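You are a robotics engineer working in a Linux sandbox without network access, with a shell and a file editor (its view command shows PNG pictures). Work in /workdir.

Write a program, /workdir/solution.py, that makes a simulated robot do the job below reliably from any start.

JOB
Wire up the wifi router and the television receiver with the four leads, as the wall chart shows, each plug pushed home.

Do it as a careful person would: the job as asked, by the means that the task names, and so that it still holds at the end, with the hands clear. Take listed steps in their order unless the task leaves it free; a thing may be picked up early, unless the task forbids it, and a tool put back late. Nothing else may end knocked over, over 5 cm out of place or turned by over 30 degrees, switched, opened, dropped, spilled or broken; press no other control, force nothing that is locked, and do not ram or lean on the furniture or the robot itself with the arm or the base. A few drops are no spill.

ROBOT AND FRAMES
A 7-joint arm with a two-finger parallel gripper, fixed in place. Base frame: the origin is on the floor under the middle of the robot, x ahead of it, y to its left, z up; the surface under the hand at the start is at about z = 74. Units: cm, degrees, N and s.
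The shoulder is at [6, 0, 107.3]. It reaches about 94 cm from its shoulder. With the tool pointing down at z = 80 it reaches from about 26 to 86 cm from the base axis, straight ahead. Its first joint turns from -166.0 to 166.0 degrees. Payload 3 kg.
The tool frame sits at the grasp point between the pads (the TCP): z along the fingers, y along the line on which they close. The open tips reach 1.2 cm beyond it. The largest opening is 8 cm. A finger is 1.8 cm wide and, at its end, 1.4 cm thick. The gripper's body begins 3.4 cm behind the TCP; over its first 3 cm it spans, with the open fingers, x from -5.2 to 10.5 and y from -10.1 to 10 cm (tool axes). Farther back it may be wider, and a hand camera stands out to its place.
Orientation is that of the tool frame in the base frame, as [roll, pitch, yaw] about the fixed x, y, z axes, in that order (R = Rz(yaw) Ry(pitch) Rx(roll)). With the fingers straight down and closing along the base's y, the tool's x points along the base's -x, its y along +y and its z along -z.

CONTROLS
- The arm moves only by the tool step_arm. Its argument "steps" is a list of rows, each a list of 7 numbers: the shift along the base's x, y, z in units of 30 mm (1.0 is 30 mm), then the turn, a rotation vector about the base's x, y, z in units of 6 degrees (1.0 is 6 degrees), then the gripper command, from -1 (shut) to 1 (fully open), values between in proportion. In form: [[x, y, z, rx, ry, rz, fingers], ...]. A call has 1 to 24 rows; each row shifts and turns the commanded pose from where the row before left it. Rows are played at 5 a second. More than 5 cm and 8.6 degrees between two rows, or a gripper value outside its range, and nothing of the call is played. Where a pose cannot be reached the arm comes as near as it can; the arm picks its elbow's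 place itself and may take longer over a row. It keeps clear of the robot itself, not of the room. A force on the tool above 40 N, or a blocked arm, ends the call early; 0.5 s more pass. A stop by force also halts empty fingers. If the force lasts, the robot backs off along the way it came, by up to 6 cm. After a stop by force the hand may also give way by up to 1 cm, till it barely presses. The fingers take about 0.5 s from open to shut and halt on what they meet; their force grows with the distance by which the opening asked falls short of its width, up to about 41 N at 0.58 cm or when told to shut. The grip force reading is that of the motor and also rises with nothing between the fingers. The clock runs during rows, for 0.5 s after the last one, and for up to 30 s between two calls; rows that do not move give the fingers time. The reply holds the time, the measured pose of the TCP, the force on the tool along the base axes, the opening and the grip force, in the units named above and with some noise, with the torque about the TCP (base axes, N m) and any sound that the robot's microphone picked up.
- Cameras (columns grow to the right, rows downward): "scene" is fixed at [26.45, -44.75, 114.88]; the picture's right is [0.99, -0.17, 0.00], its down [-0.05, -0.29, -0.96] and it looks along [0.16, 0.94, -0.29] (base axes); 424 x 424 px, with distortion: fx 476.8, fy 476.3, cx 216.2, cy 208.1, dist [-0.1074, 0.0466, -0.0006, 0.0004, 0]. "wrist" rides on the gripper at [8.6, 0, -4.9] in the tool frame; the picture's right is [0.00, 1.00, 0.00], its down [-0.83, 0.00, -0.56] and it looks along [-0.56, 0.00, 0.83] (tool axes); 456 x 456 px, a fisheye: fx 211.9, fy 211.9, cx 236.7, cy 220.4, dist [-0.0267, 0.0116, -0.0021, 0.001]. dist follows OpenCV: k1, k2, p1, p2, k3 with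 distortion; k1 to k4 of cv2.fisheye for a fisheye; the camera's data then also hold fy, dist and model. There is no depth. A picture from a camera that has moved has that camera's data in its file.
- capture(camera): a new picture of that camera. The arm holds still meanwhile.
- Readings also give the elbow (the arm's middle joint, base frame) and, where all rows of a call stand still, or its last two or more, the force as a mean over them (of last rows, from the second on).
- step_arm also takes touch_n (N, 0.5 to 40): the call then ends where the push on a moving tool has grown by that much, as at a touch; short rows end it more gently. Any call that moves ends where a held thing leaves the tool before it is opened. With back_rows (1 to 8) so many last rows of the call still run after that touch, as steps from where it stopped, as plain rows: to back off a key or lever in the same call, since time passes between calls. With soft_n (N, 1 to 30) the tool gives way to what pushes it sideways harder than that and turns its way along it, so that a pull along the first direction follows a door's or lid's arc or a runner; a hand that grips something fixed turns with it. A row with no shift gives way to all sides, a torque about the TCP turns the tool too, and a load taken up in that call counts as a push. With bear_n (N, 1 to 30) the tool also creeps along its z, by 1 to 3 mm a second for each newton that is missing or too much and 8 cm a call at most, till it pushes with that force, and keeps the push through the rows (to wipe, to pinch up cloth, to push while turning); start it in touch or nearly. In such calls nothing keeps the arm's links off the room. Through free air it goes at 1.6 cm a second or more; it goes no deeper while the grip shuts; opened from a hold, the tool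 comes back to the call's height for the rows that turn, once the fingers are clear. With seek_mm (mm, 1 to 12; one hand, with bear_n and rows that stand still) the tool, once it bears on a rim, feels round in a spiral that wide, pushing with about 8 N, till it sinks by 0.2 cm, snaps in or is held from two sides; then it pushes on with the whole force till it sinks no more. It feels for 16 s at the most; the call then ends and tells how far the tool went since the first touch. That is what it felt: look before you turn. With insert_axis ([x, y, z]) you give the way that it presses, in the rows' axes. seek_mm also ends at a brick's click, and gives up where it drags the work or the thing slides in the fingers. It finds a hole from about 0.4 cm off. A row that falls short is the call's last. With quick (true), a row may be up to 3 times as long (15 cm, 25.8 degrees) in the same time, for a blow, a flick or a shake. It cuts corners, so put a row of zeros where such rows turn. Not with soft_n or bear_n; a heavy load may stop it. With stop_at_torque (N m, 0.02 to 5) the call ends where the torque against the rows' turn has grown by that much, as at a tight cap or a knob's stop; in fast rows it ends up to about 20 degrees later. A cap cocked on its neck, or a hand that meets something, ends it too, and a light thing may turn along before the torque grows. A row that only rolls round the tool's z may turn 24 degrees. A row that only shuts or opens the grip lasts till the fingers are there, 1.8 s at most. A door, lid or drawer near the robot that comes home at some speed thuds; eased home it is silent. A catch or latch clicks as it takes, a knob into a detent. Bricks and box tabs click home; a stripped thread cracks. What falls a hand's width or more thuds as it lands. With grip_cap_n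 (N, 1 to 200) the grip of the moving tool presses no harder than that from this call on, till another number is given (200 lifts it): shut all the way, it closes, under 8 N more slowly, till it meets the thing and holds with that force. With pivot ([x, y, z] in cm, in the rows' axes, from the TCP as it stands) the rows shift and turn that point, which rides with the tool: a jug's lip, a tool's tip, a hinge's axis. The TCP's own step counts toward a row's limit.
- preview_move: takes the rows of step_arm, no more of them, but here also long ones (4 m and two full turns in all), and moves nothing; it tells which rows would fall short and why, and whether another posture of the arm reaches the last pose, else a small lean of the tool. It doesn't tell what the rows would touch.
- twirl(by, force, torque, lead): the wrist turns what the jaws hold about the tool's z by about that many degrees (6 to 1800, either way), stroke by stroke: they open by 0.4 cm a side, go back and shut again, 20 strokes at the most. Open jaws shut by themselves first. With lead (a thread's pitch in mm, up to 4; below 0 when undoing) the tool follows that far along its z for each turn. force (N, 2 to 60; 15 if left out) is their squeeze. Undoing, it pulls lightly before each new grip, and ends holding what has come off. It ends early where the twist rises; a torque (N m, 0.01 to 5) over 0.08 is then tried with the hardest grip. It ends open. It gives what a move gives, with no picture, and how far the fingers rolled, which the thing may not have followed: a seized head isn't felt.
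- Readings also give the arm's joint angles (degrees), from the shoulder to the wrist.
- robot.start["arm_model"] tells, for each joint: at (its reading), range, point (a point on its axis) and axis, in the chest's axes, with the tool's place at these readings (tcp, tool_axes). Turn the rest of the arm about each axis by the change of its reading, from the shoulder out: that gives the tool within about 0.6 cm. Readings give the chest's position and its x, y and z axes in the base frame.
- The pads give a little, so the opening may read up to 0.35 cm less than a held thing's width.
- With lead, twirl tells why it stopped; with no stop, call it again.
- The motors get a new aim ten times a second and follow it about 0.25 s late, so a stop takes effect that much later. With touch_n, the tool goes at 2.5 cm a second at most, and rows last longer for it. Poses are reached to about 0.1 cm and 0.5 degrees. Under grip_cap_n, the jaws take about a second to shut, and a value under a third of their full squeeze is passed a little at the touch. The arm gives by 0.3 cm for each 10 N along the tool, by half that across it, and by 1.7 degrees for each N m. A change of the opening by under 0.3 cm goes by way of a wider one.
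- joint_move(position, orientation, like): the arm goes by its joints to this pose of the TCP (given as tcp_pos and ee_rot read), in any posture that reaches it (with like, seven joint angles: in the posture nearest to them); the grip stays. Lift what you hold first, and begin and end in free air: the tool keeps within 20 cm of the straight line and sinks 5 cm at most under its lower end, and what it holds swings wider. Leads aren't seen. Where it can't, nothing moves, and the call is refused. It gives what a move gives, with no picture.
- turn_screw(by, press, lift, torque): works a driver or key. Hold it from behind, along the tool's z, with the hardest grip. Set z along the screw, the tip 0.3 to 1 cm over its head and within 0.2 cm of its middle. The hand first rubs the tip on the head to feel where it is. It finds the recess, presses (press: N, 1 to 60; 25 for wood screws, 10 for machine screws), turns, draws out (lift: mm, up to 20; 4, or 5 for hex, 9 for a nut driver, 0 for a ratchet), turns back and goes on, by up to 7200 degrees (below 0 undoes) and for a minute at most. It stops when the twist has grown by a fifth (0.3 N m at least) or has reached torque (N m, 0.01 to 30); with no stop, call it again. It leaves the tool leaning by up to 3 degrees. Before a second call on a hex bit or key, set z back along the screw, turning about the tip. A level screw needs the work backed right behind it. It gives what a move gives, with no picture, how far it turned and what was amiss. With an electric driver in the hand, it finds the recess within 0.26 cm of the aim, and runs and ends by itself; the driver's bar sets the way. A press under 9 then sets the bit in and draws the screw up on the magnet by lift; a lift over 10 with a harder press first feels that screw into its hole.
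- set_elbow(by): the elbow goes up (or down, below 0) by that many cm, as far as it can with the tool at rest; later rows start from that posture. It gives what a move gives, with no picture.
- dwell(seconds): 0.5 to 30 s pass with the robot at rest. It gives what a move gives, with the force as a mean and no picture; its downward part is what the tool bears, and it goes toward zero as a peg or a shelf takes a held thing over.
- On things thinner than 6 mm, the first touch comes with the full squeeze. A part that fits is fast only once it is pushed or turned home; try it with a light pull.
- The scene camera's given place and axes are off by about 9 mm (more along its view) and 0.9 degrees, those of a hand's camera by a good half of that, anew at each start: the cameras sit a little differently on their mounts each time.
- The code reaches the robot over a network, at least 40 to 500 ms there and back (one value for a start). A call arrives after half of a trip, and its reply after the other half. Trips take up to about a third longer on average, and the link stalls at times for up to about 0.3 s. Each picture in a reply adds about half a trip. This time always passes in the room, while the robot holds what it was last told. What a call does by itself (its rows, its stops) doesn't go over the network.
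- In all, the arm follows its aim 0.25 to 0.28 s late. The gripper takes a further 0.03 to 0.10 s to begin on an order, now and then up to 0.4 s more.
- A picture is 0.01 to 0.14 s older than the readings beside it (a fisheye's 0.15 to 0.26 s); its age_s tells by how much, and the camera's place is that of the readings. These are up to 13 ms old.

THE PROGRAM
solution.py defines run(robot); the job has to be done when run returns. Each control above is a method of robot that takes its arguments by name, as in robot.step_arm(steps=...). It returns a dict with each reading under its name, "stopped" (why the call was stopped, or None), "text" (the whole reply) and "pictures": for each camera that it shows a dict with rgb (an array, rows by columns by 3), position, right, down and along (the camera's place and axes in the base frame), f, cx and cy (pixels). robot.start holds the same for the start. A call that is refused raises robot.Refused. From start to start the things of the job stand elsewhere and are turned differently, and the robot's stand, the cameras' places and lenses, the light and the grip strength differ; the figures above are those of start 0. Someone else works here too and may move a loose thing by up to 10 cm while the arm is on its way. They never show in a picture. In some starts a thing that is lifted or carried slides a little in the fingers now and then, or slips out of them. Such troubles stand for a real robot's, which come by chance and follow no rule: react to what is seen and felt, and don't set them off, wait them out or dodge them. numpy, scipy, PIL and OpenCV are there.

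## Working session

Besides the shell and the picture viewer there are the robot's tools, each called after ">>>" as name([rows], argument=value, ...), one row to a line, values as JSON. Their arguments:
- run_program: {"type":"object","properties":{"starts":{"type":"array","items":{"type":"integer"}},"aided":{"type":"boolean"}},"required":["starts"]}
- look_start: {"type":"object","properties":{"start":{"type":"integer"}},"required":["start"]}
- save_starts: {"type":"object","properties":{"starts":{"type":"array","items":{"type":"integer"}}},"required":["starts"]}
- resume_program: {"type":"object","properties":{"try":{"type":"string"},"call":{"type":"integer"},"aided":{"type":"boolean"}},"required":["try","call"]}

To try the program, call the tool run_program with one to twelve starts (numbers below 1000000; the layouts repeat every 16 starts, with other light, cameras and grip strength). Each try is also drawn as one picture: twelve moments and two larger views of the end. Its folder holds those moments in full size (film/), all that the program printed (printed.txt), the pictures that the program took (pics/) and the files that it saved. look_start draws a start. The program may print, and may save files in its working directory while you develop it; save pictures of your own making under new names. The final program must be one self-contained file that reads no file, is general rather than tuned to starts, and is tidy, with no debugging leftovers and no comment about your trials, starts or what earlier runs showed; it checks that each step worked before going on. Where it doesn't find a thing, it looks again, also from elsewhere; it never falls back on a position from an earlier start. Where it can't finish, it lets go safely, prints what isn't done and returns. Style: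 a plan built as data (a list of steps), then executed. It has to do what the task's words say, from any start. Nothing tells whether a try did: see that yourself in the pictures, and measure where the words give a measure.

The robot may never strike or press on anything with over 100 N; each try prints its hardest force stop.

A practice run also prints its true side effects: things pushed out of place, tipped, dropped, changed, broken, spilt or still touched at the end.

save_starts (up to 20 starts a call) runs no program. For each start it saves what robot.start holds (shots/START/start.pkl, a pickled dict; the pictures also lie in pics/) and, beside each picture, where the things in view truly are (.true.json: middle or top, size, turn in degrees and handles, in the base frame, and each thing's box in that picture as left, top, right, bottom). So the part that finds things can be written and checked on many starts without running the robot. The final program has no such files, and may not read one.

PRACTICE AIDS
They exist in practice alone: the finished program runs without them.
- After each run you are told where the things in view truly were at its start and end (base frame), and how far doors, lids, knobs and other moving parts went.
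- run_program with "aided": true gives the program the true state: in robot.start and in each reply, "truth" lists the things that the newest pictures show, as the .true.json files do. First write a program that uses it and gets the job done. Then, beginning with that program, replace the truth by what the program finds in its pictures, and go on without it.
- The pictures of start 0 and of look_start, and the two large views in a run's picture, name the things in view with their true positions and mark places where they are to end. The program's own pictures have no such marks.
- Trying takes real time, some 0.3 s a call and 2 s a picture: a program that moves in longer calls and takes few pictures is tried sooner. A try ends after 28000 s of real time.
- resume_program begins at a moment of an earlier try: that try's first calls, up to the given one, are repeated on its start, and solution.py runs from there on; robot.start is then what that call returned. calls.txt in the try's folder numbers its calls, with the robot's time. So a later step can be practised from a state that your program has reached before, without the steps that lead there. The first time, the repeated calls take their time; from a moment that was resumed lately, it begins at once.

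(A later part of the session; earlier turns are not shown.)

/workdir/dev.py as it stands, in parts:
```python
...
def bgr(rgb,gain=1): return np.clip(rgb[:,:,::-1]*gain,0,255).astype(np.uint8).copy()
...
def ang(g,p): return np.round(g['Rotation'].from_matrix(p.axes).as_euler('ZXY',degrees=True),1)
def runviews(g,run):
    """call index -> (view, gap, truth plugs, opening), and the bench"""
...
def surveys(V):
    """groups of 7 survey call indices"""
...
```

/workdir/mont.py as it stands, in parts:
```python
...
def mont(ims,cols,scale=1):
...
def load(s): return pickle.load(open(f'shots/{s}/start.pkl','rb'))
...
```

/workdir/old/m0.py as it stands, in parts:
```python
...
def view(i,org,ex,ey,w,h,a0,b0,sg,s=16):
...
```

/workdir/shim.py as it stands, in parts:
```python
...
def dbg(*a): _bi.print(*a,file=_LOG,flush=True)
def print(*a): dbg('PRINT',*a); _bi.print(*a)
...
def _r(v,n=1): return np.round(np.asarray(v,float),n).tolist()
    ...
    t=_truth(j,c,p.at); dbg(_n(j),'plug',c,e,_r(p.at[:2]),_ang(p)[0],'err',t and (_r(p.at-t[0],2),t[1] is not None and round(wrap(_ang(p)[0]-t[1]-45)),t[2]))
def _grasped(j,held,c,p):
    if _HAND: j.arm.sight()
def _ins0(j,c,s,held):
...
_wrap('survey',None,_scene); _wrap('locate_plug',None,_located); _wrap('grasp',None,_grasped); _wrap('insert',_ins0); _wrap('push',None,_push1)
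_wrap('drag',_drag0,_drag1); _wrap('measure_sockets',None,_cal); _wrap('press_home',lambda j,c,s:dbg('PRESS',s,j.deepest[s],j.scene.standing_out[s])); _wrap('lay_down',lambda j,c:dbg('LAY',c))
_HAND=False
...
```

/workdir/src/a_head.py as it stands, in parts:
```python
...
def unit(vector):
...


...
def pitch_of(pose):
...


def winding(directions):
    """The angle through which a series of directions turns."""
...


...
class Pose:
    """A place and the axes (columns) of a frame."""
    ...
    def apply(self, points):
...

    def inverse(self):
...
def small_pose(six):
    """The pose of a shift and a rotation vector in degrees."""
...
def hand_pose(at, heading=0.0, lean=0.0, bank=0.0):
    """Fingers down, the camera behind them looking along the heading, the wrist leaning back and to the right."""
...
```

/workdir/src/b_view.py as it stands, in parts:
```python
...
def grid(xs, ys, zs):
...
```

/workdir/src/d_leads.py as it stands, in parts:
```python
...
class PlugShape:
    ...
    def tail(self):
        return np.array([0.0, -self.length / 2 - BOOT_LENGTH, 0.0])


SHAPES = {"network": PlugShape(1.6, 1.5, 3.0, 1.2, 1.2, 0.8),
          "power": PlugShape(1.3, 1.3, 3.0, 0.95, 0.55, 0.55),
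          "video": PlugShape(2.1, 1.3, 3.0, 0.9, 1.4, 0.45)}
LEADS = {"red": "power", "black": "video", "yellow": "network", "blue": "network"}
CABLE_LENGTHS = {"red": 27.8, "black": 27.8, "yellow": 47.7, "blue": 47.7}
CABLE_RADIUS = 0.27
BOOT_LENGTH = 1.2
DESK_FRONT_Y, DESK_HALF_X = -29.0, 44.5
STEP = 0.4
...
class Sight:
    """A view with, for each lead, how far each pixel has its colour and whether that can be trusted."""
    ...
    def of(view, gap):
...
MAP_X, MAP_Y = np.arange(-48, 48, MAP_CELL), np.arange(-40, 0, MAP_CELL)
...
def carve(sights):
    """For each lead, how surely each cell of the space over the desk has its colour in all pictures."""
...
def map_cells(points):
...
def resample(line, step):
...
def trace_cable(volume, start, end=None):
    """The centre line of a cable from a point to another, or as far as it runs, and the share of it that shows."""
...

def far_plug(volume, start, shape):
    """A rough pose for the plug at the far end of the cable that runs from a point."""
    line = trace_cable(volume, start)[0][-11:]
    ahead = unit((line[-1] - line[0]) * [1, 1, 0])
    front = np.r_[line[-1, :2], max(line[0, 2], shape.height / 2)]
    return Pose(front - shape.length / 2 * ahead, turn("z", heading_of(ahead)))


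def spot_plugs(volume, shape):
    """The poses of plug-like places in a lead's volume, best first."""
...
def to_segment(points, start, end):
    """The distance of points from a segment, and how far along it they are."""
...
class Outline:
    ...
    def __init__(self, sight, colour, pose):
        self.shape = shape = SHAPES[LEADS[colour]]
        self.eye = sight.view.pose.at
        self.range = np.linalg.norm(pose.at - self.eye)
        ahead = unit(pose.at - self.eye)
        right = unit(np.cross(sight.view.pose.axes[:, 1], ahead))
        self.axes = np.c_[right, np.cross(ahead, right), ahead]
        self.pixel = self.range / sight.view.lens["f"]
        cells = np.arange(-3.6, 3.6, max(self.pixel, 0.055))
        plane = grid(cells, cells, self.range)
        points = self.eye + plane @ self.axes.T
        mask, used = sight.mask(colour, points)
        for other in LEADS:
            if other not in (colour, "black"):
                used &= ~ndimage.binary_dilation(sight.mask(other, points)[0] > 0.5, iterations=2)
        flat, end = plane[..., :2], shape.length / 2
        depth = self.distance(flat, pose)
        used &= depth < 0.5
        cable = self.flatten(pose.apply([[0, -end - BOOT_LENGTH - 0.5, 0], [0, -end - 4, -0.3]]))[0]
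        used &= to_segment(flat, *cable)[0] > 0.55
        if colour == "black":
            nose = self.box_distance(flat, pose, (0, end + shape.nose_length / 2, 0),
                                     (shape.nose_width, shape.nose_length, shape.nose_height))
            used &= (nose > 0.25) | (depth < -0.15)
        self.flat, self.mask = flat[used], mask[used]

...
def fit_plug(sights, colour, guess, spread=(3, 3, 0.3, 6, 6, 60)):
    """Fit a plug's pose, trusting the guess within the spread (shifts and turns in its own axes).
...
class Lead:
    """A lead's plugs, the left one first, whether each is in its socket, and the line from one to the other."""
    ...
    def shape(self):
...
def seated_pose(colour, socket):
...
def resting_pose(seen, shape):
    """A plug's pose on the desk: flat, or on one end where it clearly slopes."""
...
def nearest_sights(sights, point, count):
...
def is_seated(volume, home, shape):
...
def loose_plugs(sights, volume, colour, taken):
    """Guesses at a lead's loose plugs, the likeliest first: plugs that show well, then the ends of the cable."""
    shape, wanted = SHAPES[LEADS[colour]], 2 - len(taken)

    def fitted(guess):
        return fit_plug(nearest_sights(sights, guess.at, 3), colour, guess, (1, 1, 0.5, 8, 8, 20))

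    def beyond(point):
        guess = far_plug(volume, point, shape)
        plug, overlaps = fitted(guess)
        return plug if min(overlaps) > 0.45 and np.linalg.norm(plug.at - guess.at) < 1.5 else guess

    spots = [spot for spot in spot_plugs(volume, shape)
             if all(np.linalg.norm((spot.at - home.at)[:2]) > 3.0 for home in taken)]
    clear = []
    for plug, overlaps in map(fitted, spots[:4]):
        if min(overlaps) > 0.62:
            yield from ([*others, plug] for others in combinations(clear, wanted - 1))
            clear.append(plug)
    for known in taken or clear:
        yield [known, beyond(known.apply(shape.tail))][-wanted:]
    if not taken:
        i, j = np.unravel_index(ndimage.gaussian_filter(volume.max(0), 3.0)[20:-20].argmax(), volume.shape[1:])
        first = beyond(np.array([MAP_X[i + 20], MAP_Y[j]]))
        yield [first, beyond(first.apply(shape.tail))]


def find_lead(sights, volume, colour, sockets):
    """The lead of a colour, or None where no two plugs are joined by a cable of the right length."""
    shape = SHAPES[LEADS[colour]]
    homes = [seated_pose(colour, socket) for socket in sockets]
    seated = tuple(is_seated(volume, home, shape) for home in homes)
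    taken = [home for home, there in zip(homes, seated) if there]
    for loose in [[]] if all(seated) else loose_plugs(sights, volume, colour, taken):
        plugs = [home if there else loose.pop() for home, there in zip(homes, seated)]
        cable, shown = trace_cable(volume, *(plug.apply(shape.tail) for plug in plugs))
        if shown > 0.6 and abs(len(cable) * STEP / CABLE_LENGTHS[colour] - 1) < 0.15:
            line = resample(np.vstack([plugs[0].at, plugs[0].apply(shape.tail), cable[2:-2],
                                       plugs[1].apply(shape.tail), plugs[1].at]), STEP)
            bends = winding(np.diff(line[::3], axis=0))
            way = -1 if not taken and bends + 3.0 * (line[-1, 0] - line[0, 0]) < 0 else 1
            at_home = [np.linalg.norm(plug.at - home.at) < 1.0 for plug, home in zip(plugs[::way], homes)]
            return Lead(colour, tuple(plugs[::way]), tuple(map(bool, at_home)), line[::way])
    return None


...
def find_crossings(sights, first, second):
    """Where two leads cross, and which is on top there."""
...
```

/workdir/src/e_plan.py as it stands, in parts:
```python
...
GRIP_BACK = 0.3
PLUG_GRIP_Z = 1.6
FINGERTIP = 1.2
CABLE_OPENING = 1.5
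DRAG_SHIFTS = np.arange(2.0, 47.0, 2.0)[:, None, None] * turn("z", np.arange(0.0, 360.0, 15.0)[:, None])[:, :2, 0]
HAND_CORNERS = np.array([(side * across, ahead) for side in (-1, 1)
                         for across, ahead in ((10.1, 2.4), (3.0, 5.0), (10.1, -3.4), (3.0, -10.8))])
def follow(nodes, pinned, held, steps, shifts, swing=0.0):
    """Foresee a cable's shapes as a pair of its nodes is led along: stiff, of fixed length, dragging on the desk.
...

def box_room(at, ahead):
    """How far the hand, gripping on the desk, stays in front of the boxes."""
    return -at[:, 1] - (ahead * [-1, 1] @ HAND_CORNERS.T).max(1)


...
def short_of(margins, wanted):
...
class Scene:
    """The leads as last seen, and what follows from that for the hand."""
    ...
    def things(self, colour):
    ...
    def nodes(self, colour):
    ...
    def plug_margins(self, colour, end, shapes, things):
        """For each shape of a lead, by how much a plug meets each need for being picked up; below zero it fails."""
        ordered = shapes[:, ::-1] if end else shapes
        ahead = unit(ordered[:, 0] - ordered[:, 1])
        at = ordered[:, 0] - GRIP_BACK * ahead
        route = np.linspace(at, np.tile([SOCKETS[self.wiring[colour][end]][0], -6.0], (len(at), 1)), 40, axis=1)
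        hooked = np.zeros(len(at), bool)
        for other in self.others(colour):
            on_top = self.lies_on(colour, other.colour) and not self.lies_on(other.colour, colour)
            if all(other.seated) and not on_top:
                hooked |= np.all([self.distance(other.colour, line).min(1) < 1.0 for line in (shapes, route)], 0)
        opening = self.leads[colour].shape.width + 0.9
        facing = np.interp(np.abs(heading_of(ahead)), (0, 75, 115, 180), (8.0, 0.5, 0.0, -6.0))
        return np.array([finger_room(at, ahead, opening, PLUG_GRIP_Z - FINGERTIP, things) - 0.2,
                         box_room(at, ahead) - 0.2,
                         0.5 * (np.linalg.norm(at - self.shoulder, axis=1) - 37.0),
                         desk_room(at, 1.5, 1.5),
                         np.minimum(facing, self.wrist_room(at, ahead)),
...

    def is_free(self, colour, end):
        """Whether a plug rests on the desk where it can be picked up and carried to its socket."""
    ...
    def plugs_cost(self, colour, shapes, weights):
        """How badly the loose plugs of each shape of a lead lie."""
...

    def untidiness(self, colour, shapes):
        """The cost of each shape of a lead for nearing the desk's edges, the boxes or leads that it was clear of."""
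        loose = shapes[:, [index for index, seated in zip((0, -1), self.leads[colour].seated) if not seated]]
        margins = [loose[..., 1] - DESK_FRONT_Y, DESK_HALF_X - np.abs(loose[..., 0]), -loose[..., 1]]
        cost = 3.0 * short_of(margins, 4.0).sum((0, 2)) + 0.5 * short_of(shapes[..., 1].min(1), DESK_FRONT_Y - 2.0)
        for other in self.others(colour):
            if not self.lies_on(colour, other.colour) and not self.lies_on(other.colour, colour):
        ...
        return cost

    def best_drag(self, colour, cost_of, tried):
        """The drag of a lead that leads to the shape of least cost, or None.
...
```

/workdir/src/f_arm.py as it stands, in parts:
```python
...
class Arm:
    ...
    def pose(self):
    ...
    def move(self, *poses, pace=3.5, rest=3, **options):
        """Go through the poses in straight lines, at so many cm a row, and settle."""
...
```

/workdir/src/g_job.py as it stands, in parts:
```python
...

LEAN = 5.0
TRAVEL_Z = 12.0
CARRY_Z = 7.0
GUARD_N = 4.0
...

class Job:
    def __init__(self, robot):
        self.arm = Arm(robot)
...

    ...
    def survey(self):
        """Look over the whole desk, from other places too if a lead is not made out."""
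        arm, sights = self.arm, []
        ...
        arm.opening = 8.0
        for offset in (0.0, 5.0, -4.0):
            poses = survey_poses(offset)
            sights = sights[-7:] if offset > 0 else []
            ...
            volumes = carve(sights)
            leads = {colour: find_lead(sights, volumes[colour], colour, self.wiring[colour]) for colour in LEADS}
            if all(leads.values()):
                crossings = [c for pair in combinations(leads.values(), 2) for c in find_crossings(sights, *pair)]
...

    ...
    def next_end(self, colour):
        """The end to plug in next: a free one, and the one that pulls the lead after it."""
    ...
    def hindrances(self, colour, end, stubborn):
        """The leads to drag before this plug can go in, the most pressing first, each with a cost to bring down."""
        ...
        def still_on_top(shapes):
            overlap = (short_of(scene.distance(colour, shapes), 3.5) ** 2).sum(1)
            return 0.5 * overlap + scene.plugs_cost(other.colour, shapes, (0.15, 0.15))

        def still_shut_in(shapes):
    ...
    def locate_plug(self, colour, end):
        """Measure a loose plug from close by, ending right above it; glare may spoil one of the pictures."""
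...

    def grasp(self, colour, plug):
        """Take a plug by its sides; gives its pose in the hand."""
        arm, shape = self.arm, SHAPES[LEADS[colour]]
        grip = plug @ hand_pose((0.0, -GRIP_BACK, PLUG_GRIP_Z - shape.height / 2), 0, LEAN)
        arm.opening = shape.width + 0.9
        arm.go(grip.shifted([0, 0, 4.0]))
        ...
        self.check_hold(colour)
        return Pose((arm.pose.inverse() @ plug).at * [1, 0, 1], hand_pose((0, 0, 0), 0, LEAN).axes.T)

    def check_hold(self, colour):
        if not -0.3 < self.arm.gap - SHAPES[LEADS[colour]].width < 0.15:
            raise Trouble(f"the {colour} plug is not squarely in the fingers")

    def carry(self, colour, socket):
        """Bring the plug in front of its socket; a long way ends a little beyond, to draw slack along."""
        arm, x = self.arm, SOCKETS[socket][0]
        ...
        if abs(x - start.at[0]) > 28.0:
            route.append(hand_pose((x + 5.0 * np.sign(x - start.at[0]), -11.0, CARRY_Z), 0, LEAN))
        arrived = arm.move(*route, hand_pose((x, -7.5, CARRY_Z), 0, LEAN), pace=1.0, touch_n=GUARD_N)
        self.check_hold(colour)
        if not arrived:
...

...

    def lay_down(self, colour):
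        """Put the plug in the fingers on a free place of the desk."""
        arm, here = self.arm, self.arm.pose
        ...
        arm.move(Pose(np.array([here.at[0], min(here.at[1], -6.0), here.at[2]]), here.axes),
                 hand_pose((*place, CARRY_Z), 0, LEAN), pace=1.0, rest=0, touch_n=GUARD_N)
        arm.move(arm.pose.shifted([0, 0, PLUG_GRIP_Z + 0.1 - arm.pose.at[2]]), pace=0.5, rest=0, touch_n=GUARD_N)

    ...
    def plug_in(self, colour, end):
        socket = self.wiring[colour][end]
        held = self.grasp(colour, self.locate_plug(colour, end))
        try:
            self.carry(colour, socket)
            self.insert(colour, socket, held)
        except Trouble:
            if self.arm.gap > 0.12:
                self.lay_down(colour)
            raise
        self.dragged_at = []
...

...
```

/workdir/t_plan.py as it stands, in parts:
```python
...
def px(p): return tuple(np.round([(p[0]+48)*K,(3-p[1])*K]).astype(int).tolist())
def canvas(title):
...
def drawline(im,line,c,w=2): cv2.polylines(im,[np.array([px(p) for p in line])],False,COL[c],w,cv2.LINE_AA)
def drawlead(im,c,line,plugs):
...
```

```bash
cd /workdir && cat t_plan.py | head -60; cat t_scene.py; cat > t_lost.py <<'E'
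from t_plan import *
# t_lost.py run colour after_call [n sights] : the volume of a lead in the survey after that call, with each guess
run,colour,after=sys.argv[1],sys.argv[2],int(sys.argv[3]); n=int(sys.argv[4]) if len(sys.argv)>4 else 7
V,B=runviews(g,run); ks=[k for s in surveys(V) for k in s if k>after][:n]; print(ks)
sights=[Sight.of(*V[k][:2]) for k in ks]; vol=carve(sights)[colour]; shape=SHAPES[LEADS[colour]]
W={'red':['router POWER','panel POWER'],'black':['panel SCREEN','receiver VIDEO'],'yellow':['router WAN','panel WIFI'],'blue':['panel FILMS','receiver LAN']}
homes=[seated_pose(colour,s) for s in W[colour]]; seated=[is_seated(vol,h,shape) for h in homes]; taken=[h for h,t in zip(homes,seated) if t]
Z=3; base=cv2.resize((vol.max(0).T[::-1]*255).clip(0,255).astype(np.uint8),None,fx=Z,fy=Z); im=np.dstack([base]*3)
P=lambda p:(int(map_cells(p)[0]*Z),int((len(MAP_Y)-map_cells(p)[1])*Z))
for sp in spot_plugs(vol,shape)[:5]:
    p,ov=fit_plug(nearest_sights(sights,sp.at,3),colour,sp,(1,1,.5,8,8,20)); print('spot',sp.at.round(1),ang(g,sp),p.at.round(1),ang(g,p),np.round(ov,2))
for i,loose in enumerate(loose_plugs(sights,vol,colour,taken)):
    plugs=[h if t else loose.pop() for h,t in zip(homes,seated)]; cable,shown=trace_cable(vol,*(p.apply(shape.tail) for p in plugs))
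    print(i,[(p.at.round(1).tolist(),ang(g,p)[0]) for p in plugs],round(shown,2),round(len(cable)*STEP/CABLE_LENGTHS[colour],2))
    col=[(0,0,255),(0,255,0),(255,0,0),(0,255,255),(255,0,255)][i%5]
    cv2.polylines(im,[np.array([P(p) for p in cable])+i],False,col,1)
    for p in plugs: cv2.arrowedLine(im,P(p.apply(shape.tail)),P(p.apply(shape.tip)),col,1)
c=[p for p in np.argwhere(vol.max(0)>.7)]; x=MAP_X[int(np.median([p[0] for p in c]))]
near=nearest_sights(sights,np.array([x,-18,0.5]),3); pics=np.hstack([cv2.resize(bgr(s.view.rgb,1.4),(480,480)) for s in near])
cv2.imwrite('v/a.png',np.vstack([im,pics]))
E
python t_lost.py runs/020_start123 black 105 14; cp v/a.png v/b.png; python t_lost.py runs/020_start102 red 735 14
```

```text
from dev import *
import time
g=loadsrc(); globals().update(g)
W={'red':['router POWER','panel POWER'],'black':['panel SCREEN','receiver VIDEO'],'yellow':['router WAN','panel WIFI'],'blue':['panel FILMS','receiver LAN']}
COL={'red':(0,0,220),'black':(0,0,0),'yellow':(0,190,220),'blue':(220,80,0)}
K=6
def px(p): return tuple(np.round([(p[0]+48)*K,(3-p[1])*K]).astype(int).tolist())
def canvas(title):
    im=np.full((38*K,96*K,3),255,np.uint8); cv2.rectangle(im,px((-44.5,0)),px((44.5,-29)),(190,190,190),1)
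    for n,(x,_) in SOCKETS.items(): cv2.circle(im,px((x,0)),2,(120,120,120),-1)
    cv2.putText(im,title,(3,14),0,.5,(0,120,0),1); return im
def drawline(im,line,c,w=2): cv2.polylines(im,[np.array([px(p) for p in line])],False,COL[c],w,cv2.LINE_AA)
def drawlead(im,c,line,plugs):
    drawline(im,line,c); sh=SHAPES[LEADS[c]]
    for p in plugs: cv2.fillPoly(im,[np.array([px(q) for q in p.apply([[-sh.width/2,-1.5,0],[sh.width/2,-1.5,0],[sh.width/2,1.5,0],[0,2.6,0],[-sh.width/2,1.5,0]])])],COL[c])
if __name__=='__main__':
  ims=[]
  for s in map(int,sys.argv[1:]):
    V=loadviews(g,f'runs/008_start{s}')[-7:]; t=time.time(); B=Pose(*pickle.load(open(f'runs/008_start{s}/views.pkl','rb'))['bench'])
    S=[Sight.of(v,gap) for v,gap,T in V]; vol=carve(S)
    leads={c:find_lead(S,vol[c],c,W[c]) for c in LEADS}
    if not all(leads.values()): print(s,leads); continue
    X=[c for p in combinations(leads.values(),2) for c in find_crossings(S,*p)]
    job=Job.__new__(Job); job.wiring=W; job.scene=sc=Scene(leads,X,{},W,B.inverse().apply([6,0,0])[:2]); t1=time.time()
    print(s,round(t1-t,1),[(x.upper[:3],x.lower[:3]) for x in X],[c[:3] for c in job.order()],[[int(sc.is_free(c,e)) for e in (0,1)] for c in LEADS])
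    im=canvas(str(s)); ims.append(im)
    for c,l in leads.items(): drawlead(im,c,l.line,l.plugs)
    for c in ('red','black'):
        e=job.next_end(c); h=job.hindrance(c,e,False)
        if h:
            t=time.time(); d=sc.best_drag(*h); print('    ',c,e,sc.plug_margins(c,e,sc.nodes(c)[None,:,:2],sc.things(c))[:,0].round(1),d and (d.colour,d.at.round(1),round(d.heading),d.lift,d.shift.round(1)),round(time.time()-t,1))
            if d:
                cv2.arrowedLine(im,px(d.at),px(d.at[:2]+d.shift),(0,160,0),2,tipLength=.15)
                nodes=sc.nodes(d.colour)[:,:2]; n=np.linalg.norm((nodes[1:]+nodes[:-1])/2-d.at[:2],axis=1).argmin(); k=int(round(np.linalg.norm(d.shift)/2))
                drawline(im,follow(nodes,leads[d.colour].seated,np.array([n]),[d.shift[None]/k]*k)[-1,0],d.colour,1)
  cv2.imwrite('v/a.png',mont(ims,2))
from t_plan import *
# t_scene.py run survey_index : carve picture + details
run=sys.argv[1]; V,B=runviews(g,run); G=surveys(V); ks=G[int(sys.argv[2])]; print(len(G),ks)
S=[Sight.of(*V[k][:2]) for k in ks]; vol=carve(S)
rows=[]
for c in LEADS:
    l=find_lead(S,vol[c],c,W[c]); sp=spot_plugs(vol[c],SHAPES[LEADS[c]])
    print(c,l and (l.seated,round(len(l.line)*STEP-5.4,1)),[(round(f,2),p.at.round(1).tolist(),round(float(fit_plug(nearest_sights(S,p.at,3),c,p,(1,1,.5,8,8,20))[1]),2)) for f,p in sp[:4]])
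    im=cv2.cvtColor((np.clip(vol[c].max(0),0,1)*255).astype(np.uint8).T[::-1].copy(),cv2.COLOR_GRAY2BGR)
    if l: cv2.polylines(im,[np.array([(a,199-b) for a,b in map_cells(l.line)]).round().astype(np.int32)],False,(0,0,255),1)
    rows.append(im)
top=mont(rows,2,1.3); pics=mont([bgr(V[k][0].rgb[::-1,::-1][110:],1.2) for k in ks[int(sys.argv[3]) if len(sys.argv)>3 else 1:][:3]],3)
cv2.imwrite('v/a.png',mont([top,pics],1)[:top.shape[0]+pics.shape[0]])
[117, 119, 121, 123, 125, 127, 129, 131, 133, 135, 137, 139, 141, 143]
spot [ 20.4 -17.8   0.7] [30.  0.  0.] [ 20.3 -18.    0.6] [35.3  2.5 -9.2] [0.83 0.82 0.82]
spot [ 18.  -20.2   0.7] [150.   0.   0.] [ 18.3 -19.9   1.1] [156.5  -8.5  -1.7] [0.74 0.71 0.7 ]
0 [([18.3, -19.9, 1.1], np.float64(156.5)), ([20.3, -18.0, 0.6], np.float64(35.3))] 1.0 0.13
1 [([17.0, -27.0, 0.6], np.float64(172.8)), ([20.3, -18.0, 0.6], np.float64(35.3))] 1.0 0.32
2 [([25.4, -27.0, 0.6], np.float64(-163.6)), ([18.3, -19.9, 1.1], np.float64(156.5))] 1.0 0.32
3 [([17.0, -27.0, 0.6], np.float64(172.9)), ([25.4, -27.0, 0.6], np.float64(-163.6))] 1.0 0.5
[743, 745, 747, 749, 751, 753, 755, 757, 759, 761, 763, 765, 767, 769]
spot [-15.6  -8.6   0.7] [40.  0.  0.] [-15.5  -8.6   0.8] [39.7  0.5  8.5] [0.91 0.89 0.85]
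spot [-10.   -1.6   3.2] [-180.    0.    0.] [-9.9 -1.8  3.7] [-178.6    1.    11.6] [0.78 0.74 0.76]
0 [([-15.5, -8.6, 0.8], np.float64(39.7)), ([-10.0, -1.5, 3.6], np.float64(-0.0))] 0.99 0.83
1 [([-15.5, -8.6, 0.8], np.float64(39.7)), ([-10.0, -1.5, 3.6], np.float64(-0.0))] 0.99 0.83
```

View /workdir/v/b.png

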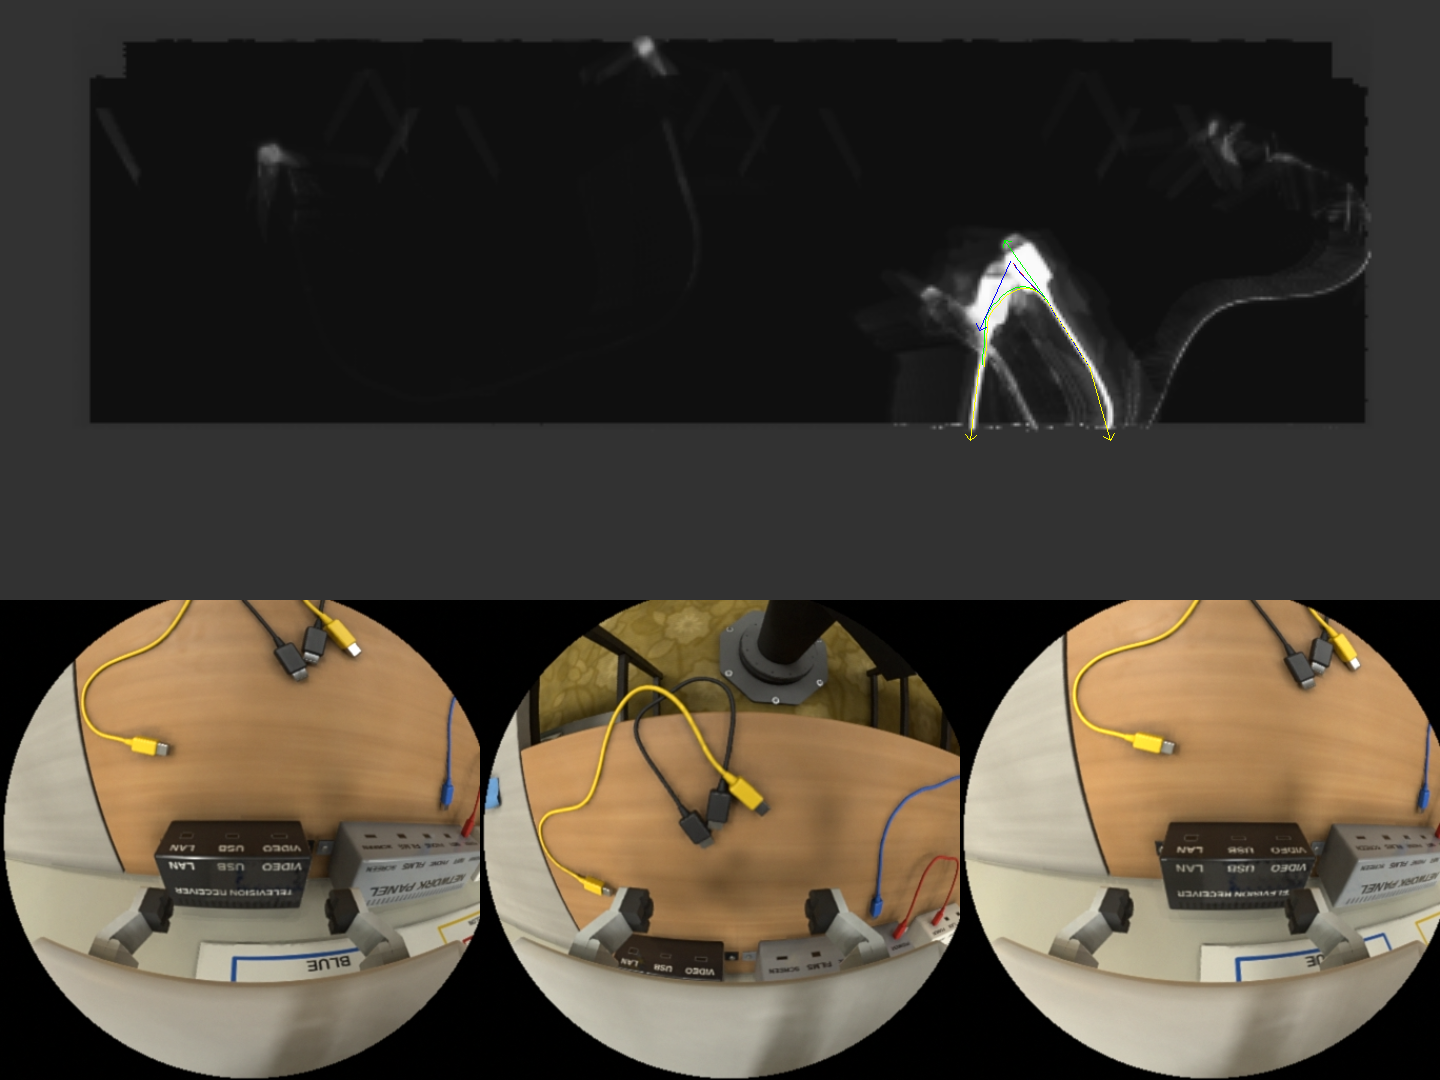

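View /workdir/v/a.png

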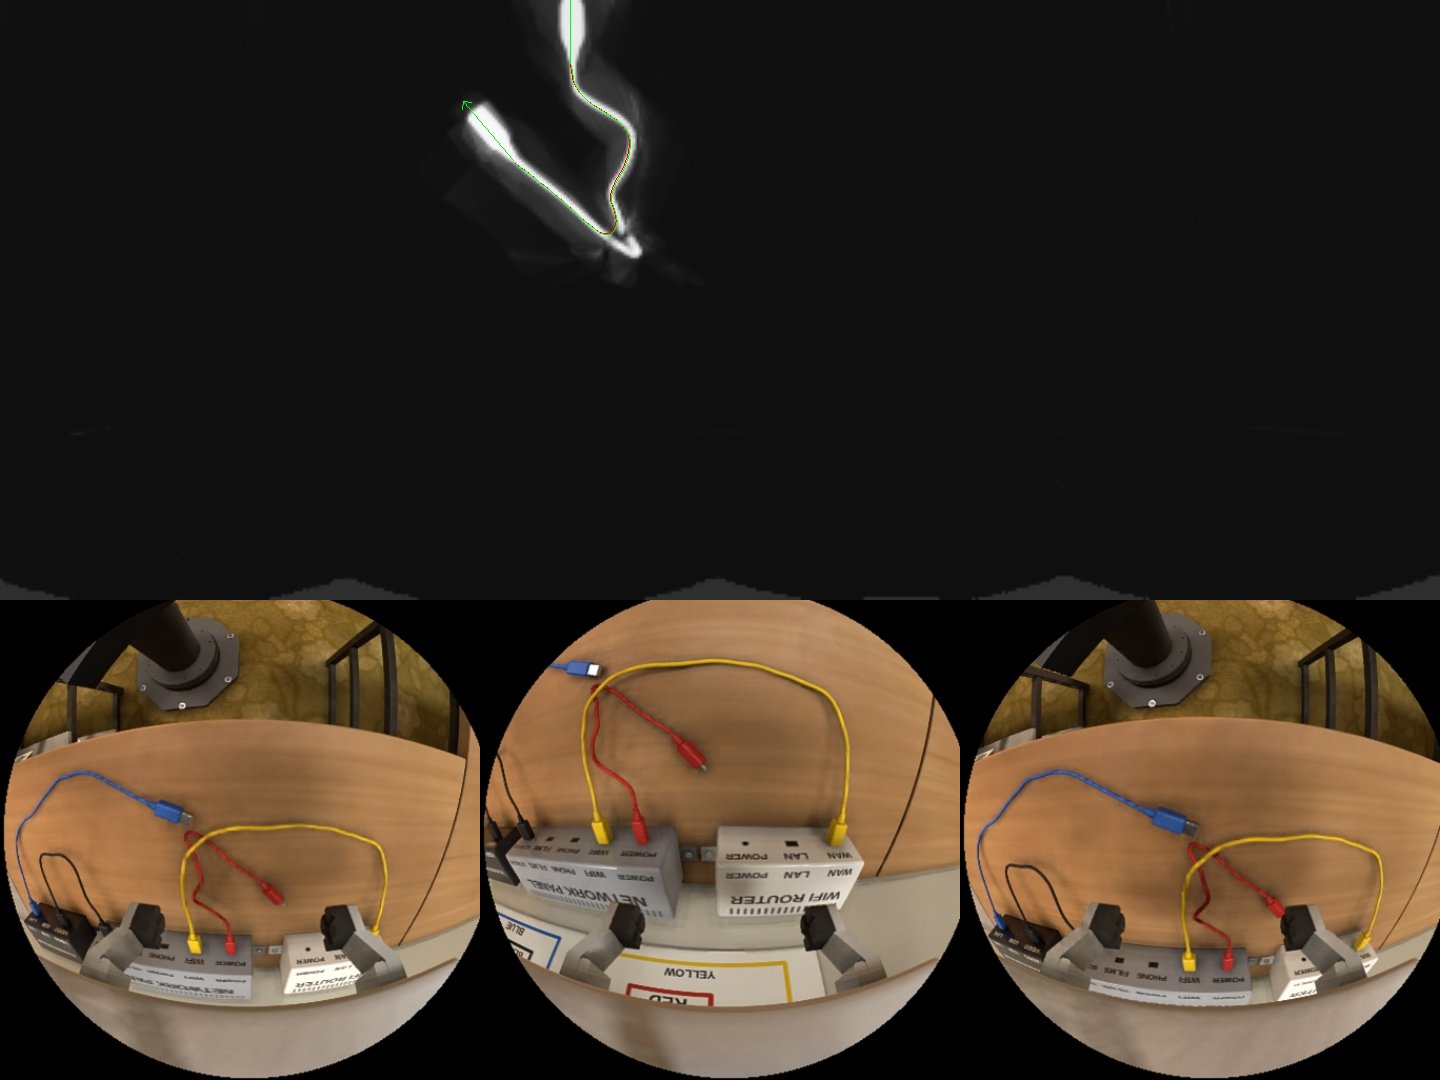

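```bash
cd /workdir && cp -r src old/src_020 && python - <<'E'
def edit(p,*pairs):
    s=open(p).read()
    for old,new in pairs:
        assert s.count(old)==1,(p,s.count(old),old); s=s.replace(old,new)
    open(p,'w').write(s)
edit('src/d_leads.py',
('''        return np.array([0.0, -self.length / 2 - BOOT_LENGTH, 0.0])
''','''        return np.array([0.0, -self.length / 2 - BOOT_LENGTH, 0.0])

    @property
    def widest_hold(self):
        """A round nose goes in however it is rolled, so that plug may also be held by two edges."""
        return np.hypot(self.width, self.height) if self.nose_width == self.nose_height else self.width + 0.15
'''),
('''def far_plug(volume, start, shape):''','''def cable_between(volume, colour, plugs):
    """Trace a cable from plug to plug, not through their bodies; a black one may run unseen beyond the desk."""
    shape, cells = SHAPES[LEADS[colour]], grid(MAP_X, MAP_Y, 0)[..., :2]
    for plug in plugs:
        volume = volume * (to_segment(cells, *plug.apply([(0, -0.8, 0), shape.tip])[:, :2])[0] > shape.width / 2 + 0.2)
    if colour == "black":
        volume[0][:, MAP_Y < DESK_FRONT_Y + 0.6] = 0.55
    return trace_cable(volume, *(plug.apply(shape.tail) for plug in plugs))


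def far_plug(volume, start, shape):'''),
('''    """Guesses at a lead's loose plugs, the likeliest first: plugs that show well, then the ends of the cable."""''',
 '''    """Guesses at a lead's loose plugs, the likeliest first: plugs that show, either way round, then cable ends."""'''),
('''    for plug, overlaps in map(fitted, spots[:4]):''',
 '''    for plug, overlaps in map(fitted, spots[:4] + [spot @ small_pose([0, 0, 0, 0, 0, 180]) for spot in spots[:2]]):'''),
('''def find_lead(sights, volume, colour, sockets):
    """The lead of a colour, or None where no two plugs are joined by a cable of the right length."""''',
'''def join_lead(colour, plugs, cable, homes, either_way):
    """The lead of two plugs and the cable between them; where the order is free, it is the one with less twist."""
    tail = SHAPES[LEADS[colour]].tail
    line = resample(np.vstack([plugs[0].at, plugs[0].apply(tail), cable[2:-2], plugs[1].apply(tail), plugs[1].at]), STEP)
    way = -1 if either_way and winding(np.diff(line[::3], axis=0)) + 3.0 * (line[-1, 0] - line[0, 0]) < 0 else 1
    at_home = [np.linalg.norm(plug.at - home.at) < 1.0 for plug, home in zip(plugs[::way], homes)]
    return Lead(colour, tuple(plugs[::way]), tuple(map(bool, at_home)), line[::way])


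def find_lead(sights, volume, colour, sockets, tolerance):
    """The lead of a colour, or None where no two plugs are joined by a cable of about the right length."""'''),
('''    for loose in [[]] if all(seated)''','''    lead = None
    for loose in [[]] if all(seated)'''),
('''        cable, shown = trace_cable(volume, *(plug.apply(shape.tail) for plug in plugs))
        if shown > 0.6 and abs(len(cable) * STEP / CABLE_LENGTHS[colour] - 1) < 0.15:
            line = resample(np.vstack([plugs[0].at, plugs[0].apply(shape.tail), cable[2:-2],
                                       plugs[1].apply(shape.tail), plugs[1].at]), STEP)
            bends = winding(np.diff(line[::3], axis=0))
            way = -1 if not taken and bends + 3.0 * (line[-1, 0] - line[0, 0]) < 0 else 1
            at_home = [np.linalg.norm(plug.at - home.at) < 1.0 for plug, home in zip(plugs[::way], homes)]
            return Lead(colour, tuple(plugs[::way]), tuple(map(bool, at_home)), line[::way])
    return None
''','''        cable, shown = cable_between(volume, colour, plugs)
        misfit = abs(len(cable) * STEP / CABLE_LENGTHS[colour] - 1)
        if shown > 0.6 and misfit < tolerance:
            lead, tolerance = join_lead(colour, plugs, cable, homes, not taken), misfit
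            if misfit < LENGTH_TOLERANCE:
                break
    return lead
'''),
('''CABLE_RADIUS = 0.27
''','''LENGTH_TOLERANCE = 0.15
CABLE_RADIUS = 0.27
'''))
edit('src/e_plan.py',
('''PLUG_GRIP_Z = 1.6
''','''PLUG_GRIP_Z = 1.6
LEAN = 5.0
EXTRA_LEANS = (0.0, 7.0, 15.0)
'''),
('''def box_room(at, ahead):
    """How far the hand, gripping on the desk, stays in front of the boxes."""
    return -at[:, 1] - (ahead * [-1, 1] @ HAND_CORNERS.T).max(1)
''','''def box_room(at, ahead, extra_lean=0.0):
    """How far the hand, gripping on the desk, stays in front of the boxes."""
    return -at[:, 1] - (ahead * [-1, 1] @ (HAND_CORNERS - [0.0, 0.08 * extra_lean]).T).max(1)


def extra_lean_for(plug):
    """How much further back the hand has to lean to take a plug that lies near the boxes."""
    ahead = unit(plug.axes[None, :2, 1])
    at = plug.at[:2] - GRIP_BACK * ahead
    return max(EXTRA_LEANS, key=lambda extra: min(box_room(at, ahead, extra + pitch_of(plug))[0], 0.4))
'''),
('''                         box_room(at, ahead) - 0.2,
''','''                         np.max([box_room(at, ahead, extra) for extra in EXTRA_LEANS], 0) - 0.2,
'''),
('''    def untidiness(self, colour, shapes):
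        """The cost of each shape of a lead for nearing the desk's edges, the boxes or leads that it was clear of."""
''','''    def edge_cost(self, colour, shapes):
        """The cost of each shape of a lead for nearing the desk's edges or the boxes."""
'''),
('''        cost = 3.0 * short_of(margins, 4.0).sum((0, 2)) + 0.5 * short_of(shapes[..., 1].min(1), DESK_FRONT_Y - 2.0)
''','''        return 3.0 * short_of(margins, 4.0).sum((0, 2)) + 0.5 * short_of(shapes[..., 1].min(1), DESK_FRONT_Y - 2.0)

    def untidiness(self, colour, shapes):
        """The cost of each shape of a lead for nearing an edge or leads that it was clear of."""
        cost = self.edge_cost(colour, shapes)
'''))
edit('src/g_job.py',
('''LEAN = 5.0
''',''),
('''        """Look over the whole desk, from other places too if a lead is not made out."""''',
 '''        """Look over the whole desk; if a lead is not made out, from other places too, allowing for hidden bends."""'''),
('''        for offset in (0.0, 5.0, -4.0):
''','''        for offset, tolerance in ((0.0, LENGTH_TOLERANCE), (5.0, 0.25), (-4.0, 0.55)):
'''),
('''            leads = {colour: find_lead(sights, volumes[colour], colour, self.wiring[colour]) for colour in LEADS}
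''','''            leads = {colour: find_lead(sights, volumes[colour], colour, sockets, tolerance)
                     for colour, sockets in self.wiring.items()}
'''),
('''            return 0.5 * overlap + scene.plugs_cost(other.colour, shapes, (0.15, 0.15))
''','''            taken_along = scene.nodes(colour)[:, :2] + (shapes - scene.nodes(other.colour)[:, :2]).mean(1)[:, None]
            return (0.5 * overlap + 2.0 * scene.edge_cost(colour, taken_along)
                    + scene.plugs_cost(other.colour, shapes, (0.15, 0.15)))
'''),
('''    def grasp(self, colour, plug):
''','''    def grasp(self, colour, plug, extra_lean=0.0):
'''),
('''        grip = plug @ hand_pose((0.0, -GRIP_BACK, PLUG_GRIP_Z - shape.height / 2), 0, LEAN)
''','''        place = np.array([0.0, -GRIP_BACK, PLUG_GRIP_Z - shape.height / 2]) + extra_lean * np.array([0.0, -0.015, 0.01])
        grip = plug @ hand_pose(place, 0, LEAN + extra_lean)
'''),
('''        return Pose((arm.pose.inverse() @ plug).at * [1, 0, 1], hand_pose((0, 0, 0), 0, LEAN).axes.T)
''','''        return Pose((arm.pose.inverse() @ plug).at * [1, 0, 1], grip.axes.T @ plug.axes)
'''),
('''        if not -0.3 < self.arm.gap - SHAPES[LEADS[colour]].width < 0.15:
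''','''        shape = SHAPES[LEADS[colour]]
        if not shape.width - 0.3 < self.arm.gap < shape.widest_hold:
'''),
('''    def carry(self, colour, socket):
''','''    def carry(self, colour, socket, held):
'''),
('''            route.append(hand_pose((x + 5.0 * np.sign(x - start.at[0]), -11.0, CARRY_Z), 0, LEAN))
        arrived = arm.move(*route, hand_pose((x, -7.5, CARRY_Z), 0, LEAN), pace=1.0, touch_n=GUARD_N)
''','''            route.append(holding_level(held, x + 5.0 * np.sign(x - start.at[0]), -11.0))
        arrived = arm.move(*route, holding_level(held, x, -7.5), pace=1.0, touch_n=GUARD_N)
'''),
('''    def lay_down(self, colour):
''','''    def lay_down(self, colour, held):
'''),
('''                 hand_pose((*place, CARRY_Z), 0, LEAN), pace=1.0, rest=0, touch_n=GUARD_N)
''','''                 holding_level(held, *place), pace=1.0, rest=0, touch_n=GUARD_N)
'''),
('''        held = self.grasp(colour, self.locate_plug(colour, end))
        try:
            self.carry(colour, socket)
''','''        plug = self.locate_plug(colour, end)
        held = self.grasp(colour, plug, extra_lean_for(plug))
        try:
            self.carry(colour, socket, held)
'''),
('''                self.lay_down(colour)
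''','''                self.lay_down(colour, held)
'''),
('''class Job:
''','''def holding_level(held, x, y):
    """The hand at carrying height, turned so that its plug is level and faces the wall."""
    return Pose(np.array([x, y, CARRY_Z]), held.axes.T)


class Job:
'''))
edit('shim.py',("def _grasped(j,held,c,p):\n","def _grasped(j,held,c,p,extra=0):\n    if extra or pitch_of(p): dbg('   LEAN',extra,round(pitch_of(p)),j.arm.gap,_r(j.arm.pose.at-p.at,2))\n"),("lambda j,c:dbg('LAY',c)","lambda j,c,h:dbg('LAY',c)"))
E
sed -i 's/cable,shown=trace_cable(vol,\*(p.apply(shape.tail) for p in plugs))/cable,shown=cable_between(vol,colour,plugs)/' t_lost.py
awk 'length>120{print FILENAME": "FNR": "length}' src/*.py; python t_lost.py runs/020_start123 black 105 7; cat t_same.py t_alt.py
```

```text
src/d_leads.py: 378: 121
[117, 119, 121, 123, 125, 127, 129]
spot [ 18.  -20.2   0.8] [150.   0.   0.] [ 18.3 -19.7   0.6] [158.    4.3  11.5] [0.77 0.67 0.73]
spot [ 20.4 -17.8   0.8] [30.  0.  0.] [ 20.3 -18.    0.6] [36.1  1.2 -8.7] [0.82 0.8  0.79]
0 [([20.3, -18.0, 0.6], np.float64(36.1)), ([18.3, -19.7, 0.6], np.float64(158.0))] 0.26 0.23
1 [([18.1, -20.0, 0.6], np.float64(-12.7)), ([18.3, -19.7, 0.6], np.float64(158.0))] 0.96 1.02
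2 [([18.1, -20.0, 0.6], np.float64(-12.7)), ([20.3, -18.0, 0.6], np.float64(36.1))] 1.0 0.88
3 [([20.3, -18.0, 0.6], np.float64(-143.1)), ([18.3, -19.7, 0.6], np.float64(158.0))] 0.33 0.06
4 [([20.3, -18.0, 0.6], np.float64(-143.1)), ([20.3, -18.0, 0.6], np.float64(36.1))] 0.41 0.27
5 [([20.3, -18.0, 0.6], np.float64(-143.1)), ([18.1, -20.0, 0.6], np.float64(-12.7))] 0.53 0.33
6 [([24.1, -27.8, 2.3], np.float64(44.2)), ([18.3, -19.7, 0.6], np.float64(158.0))] 1.0 0.53
7 [([17.0, -27.0, 0.6], np.float64(172.9)), ([20.3, -18.0, 0.6], np.float64(36.1))] 0.83 0.27
8 [([24.1, -27.8, 2.3], np.float64(44.3)), ([18.1, -20.0, 0.6], np.float64(-12.7))] 1.0 0.56
9 [([24.1, -27.8, 2.3], np.float64(44.2)), ([20.3, -18.0, 0.6], np.float64(-143.1))] 0.95 0.82
10 [([17.0, -27.0, 0.6], np.float64(172.9)), ([24.1, -27.8, 2.3], np.float64(44.5))] 1.0 0.69
from dev import *
import time
g=loadsrc()
h={}; exec(compile(''.join(open(f).read() for f in sorted(glob.glob('/workdir/old/src_before_tidy/*.py'))),'old','exec'),h)
W={'red':['router POWER','panel POWER'],'black':['panel SCREEN','receiver VIDEO'],'yellow':['router WAN','panel WIFI'],'blue':['panel FILMS','receiver LAN']}
for run in sys.argv[1:]:
    res=[]
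    for G in (g,h):
        V,B=runviews(G,run); out=[]
        for ks in surveys(V)[:7:2]:
            S=[G['Sight'].of(V[k][0],V[k][1]) for k in ks]; vol=G['carve'](S)
            leads={c:G['find_lead'](S,vol[c],c,W[c]) for c in G['LEADS']}
            if not all(leads.values()): continue
            X=[c for p in G['combinations'](leads.values(),2) for c in G['find_crossings'](S,*p)]
            job=G['Job'].__new__(G['Job']); job.wiring=W; job.scene=sc=G['Scene'](leads,X,{},W,B.inverse().apply([6,0,0])[:2])
            for c in job.order():
                if all(leads[c].seated): continue
                e=job.next_end(c); hd=job.hindrance(c,e,False); d=hd and sc.best_drag(*hd)
                out.append((c,e,hd and hd[0],d and (d.at.round(2).tolist(),d.lift,d.shift.round(2).tolist())))
        res.append(out)
    print(run,res[0]==res[1],len(res[0]),sum(o[3] is not None for o in res[0]),[o for o in res[0] if o[2] and not o[3]])
from t_plan import *
run,colour,tried=sys.argv[1],sys.argv[2],int(sys.argv[3]); S={n:s for n,s in pickle.load(open(run+'/scenes.pkl','rb')) if isinstance(s,dict)}; ims=[]
for n in map(int,sys.argv[4:]):
    leads={c:Lead(c,tuple(Pose(*p) for p in plugs),seated,line) for c,(line,plugs,seated) in S[n].items()}
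    job=Job.__new__(Job); job.wiring=W; job.scene=sc=Scene(leads,[],{},W,np.array([3.4,-59.8])); job.dragged_at=[np.zeros(3)]*tried
    im=canvas(str(n)); ims.append(im); e=job.next_end(colour); t=time.time()
    for c,l in leads.items(): drawlead(im,c,l.line,l.plugs)
    print(n,'free',sc.is_free(colour,e),end=' ')
    for h in job.hindrances(colour,e,True):
        d=sc.best_drag(*h,job.dragged_at); print(h[0],h[1].__name__,d and (d.at.round(1),d.lift,d.swing,d.shift.round(1)),round(time.time()-t,1))
        if d:
            cv2.arrowedLine(im,px(d.at),px(d.at[:2]+d.shift),(0,160,0),2,tipLength=.15)
            nodes=sc.nodes(d.colour)[:,:2]; m=np.linalg.norm((nodes[1:]+nodes[:-1])/2-d.at[:2],axis=1).argmin(); k=int(round(np.linalg.norm(d.shift)/2)); st=leads[d.colour].seated
            drawline(im,follow(follow(nodes,st,m,4,np.zeros((1,2)),d.swing/4)[-1,0],st,m,k,d.shift[None]/k)[-1,0],d.colour,1); break
cv2.imwrite('v/a.png',mont(ims,2))
```

```bash
cd /workdir && cat > ed.py <<'E'
def edit(p,*pairs):
    s=open(p).read()
    for old,new in pairs:
        assert s.count(old)==1,(p,s.count(old),old); s=s.replace(old,new)
    open(p,'w').write(s)
E
python - <<'E'
from ed import edit
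edit('src/d_leads.py',
('''        if shown > 0.6 and misfit < tolerance:
''','''        if shown > 0.6 and misfit < tolerance and np.linalg.norm(plugs[0].at - plugs[1].at) > 1.2:
'''),
('''    tail = SHAPES[LEADS[colour]].tail
    line = resample(np.vstack([plugs[0].at, plugs[0].apply(tail), cable[2:-2], plugs[1].apply(tail), plugs[1].at]), STEP)
''','''    tails = [plug.apply(SHAPES[LEADS[colour]].tail) for plug in plugs]
    line = resample(np.vstack([plugs[0].at, tails[0], cable[2:-2], tails[1], plugs[1].at]), STEP)
'''))
E
cat > t_regress.py <<'E'
from t_plan import *
for run in sys.argv[1:]:
    V,B=runviews(g,run); S=[(n,s) for n,s in pickle.load(open(run+'/scenes.pkl','rb')) if isinstance(s,dict)]; worst=[]; ratios=[]; t0=time.time()
    for n,s in S:
        ks=[k for k in V if k<=n][-7:]; sights=[Sight.of(*V[k][:2]) for k in ks]; vol=carve(sights)
        for c,(line,plugs,seated) in s.items():
            l=find_lead(sights,vol[c],c,W[c],LENGTH_TOLERANCE)
            if l is None: print('  lost',run,n,c); continue
            d=cKDTree(line).query(l.line)[0].max(); dp=max(np.linalg.norm(p.at-q[0]) for p,q in zip(l.plugs,plugs)); worst.append(max(d,dp))
            if max(d,dp)>0.5 or l.seated!=seated: print('  differs',run,n,c,round(d,1),round(dp,1),l.seated,seated)
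    print(run,len(S),'worst',round(max(worst),2),round((time.time()-t0)/len(S),1),'s',flush=True); del V
E
(python t_regress.py runs/020_start107 runs/020_start103 runs/020_start114 runs/020_start111 > v/r1.txt 2>&1 &); python t_regress.py runs/020_start104 runs/020_start110 runs/020_start100 runs/020_start106 runs/020_start123 > v/r2.txt 2>&1; sleep 15; cat v/r1.txt v/r2.txt
```

```text
src:511: RuntimeWarning: invalid value encountered in divide
  differs runs/020_start107 155 black 0.7 0.0 (False, False) (False, False)
Traceback (most recent call last):
  File "/workdir/t_regress.py", line 7, in <module>
    l=find_lead(sights,vol[c],c,W[c],LENGTH_TOLERANCE)
  File "src", line 745, in find_lead
  File "src", line 523, in cable_between
  File "src", line 513, in trace_cable
  File "src", line 476, in resample
ValueError: cannot convert float NaN to integer
runs/020_start104 15 worst 0.0 2.8 s
runs/020_start110 15 worst 0.0 2.2 s
runs/020_start100 14 worst 0.0 2.3 s
runs/020_start106 14 worst 0.0 2.3 s
runs/020_start123 3 worst 0.0 3.0 s
```

```bash
cd /workdir && cat > t_next.py <<'E'
from t_plan import *
# t_next.py run:call:colour ... : perceive the survey that ended at that call and draw the next move
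ims=[]; cache={}
for arg in sys.argv[1:]:
    run,n,colour=arg.split(':'); run='runs/'+run
    if run not in cache: cache={run:runviews(g,run)}
    V,B=cache[run]; ks=[k for k in V if k<=int(n)][-7:]; sights=[Sight.of(*V[k][:2]) for k in ks]; vol=carve(sights)
    leads={c:find_lead(sights,vol[c],c,W[c],0.25) for c in LEADS}; X=[c for p in combinations(leads.values(),2) for c in find_crossings(sights,*p)]
    job=Job.__new__(Job); job.wiring=W; job.scene=sc=Scene(leads,X,{},W,B.inverse().apply([6,0,0])[:2]); job.dragged_at=[]
    im=canvas(arg); ims.append(im); e=job.next_end(colour)
    for c,l in leads.items(): drawlead(im,c,l.line,l.plugs)
    print(arg,[x.upper[:3]+'>'+x.lower[:3] for x in X],'end',e,'free',sc.is_free(colour,e),sc.plug_margins(colour,e,sc.nodes(colour)[None,:,:2],sc.things(colour))[:,0].round(1),'lean',extra_lean_for(resting_pose(leads[colour].plugs[e],leads[colour].shape)))
    for h in job.hindrances(colour,e,False):
        d=sc.best_drag(*h,job.dragged_at); print('    ',h[0],h[1].__name__,d and (d.at.round(1),d.lift,d.swing,d.shift.round(1)))
        if d:
            cv2.arrowedLine(im,px(d.at),px(d.at[:2]+d.shift),(0,160,0),2,tipLength=.15)
            nodes=sc.nodes(d.colour)[:,:2]; m=np.linalg.norm((nodes[1:]+nodes[:-1])/2-d.at[:2],axis=1).argmin(); k=int(round(np.linalg.norm(d.shift)/2)); st=leads[d.colour].seated
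            drawline(im,follow(follow(nodes,st,m,4,np.zeros((1,2)),d.swing/4)[-1,0],st,m,k,d.shift[None]/k)[-1,0],d.colour,1); break
cv2.imwrite('v/a.png',mont(ims,2))
E
python t_next.py 020_start123:103:black 020_start123:129:black 020_start104:103:black 020_start102:70:red 020_start102:170:red 020_start102:755:blue
```

```text
020_start123:103:black ['yel>bla'] end 1 free False [-0.5 12.2  4.1 10.6  6.4  3. ] lean 0.0
     yellow still_on_top (array([ 13.4, -16.9,   0.3]), 4.0, 0.0, array([19.3, -5.2]))
020_start123:129:black ['yel>bla', 'yel>bla'] end 0 free False [-0.7 15.8  2.5  7.2  6.7  3. ] lean 0.0
     yellow still_on_top (array([ 29.9, -25.9,   0.3]), 4.0, 0.0, array([-15.6,   9. ]))
020_start104:103:black ['bla>yel'] end 0 free True [ 7.1  0.4  7.5 19.7  4.2  3. ] lean 15.0
020_start102:70:red ['yel>blu'] end 0 free True [ 3.1  0.2 14.3 22.8  7.   3. ] lean 15.0
020_start102:170:red ['yel>blu'] end 0 free True [ 0.7  1.8 13.1 21.1  6.6  3. ] lean 0.0
020_start102:755:blue [] end 0 free True [2.3 9.7 4.3 7.7 1.2 3. ] lean 0.0
```

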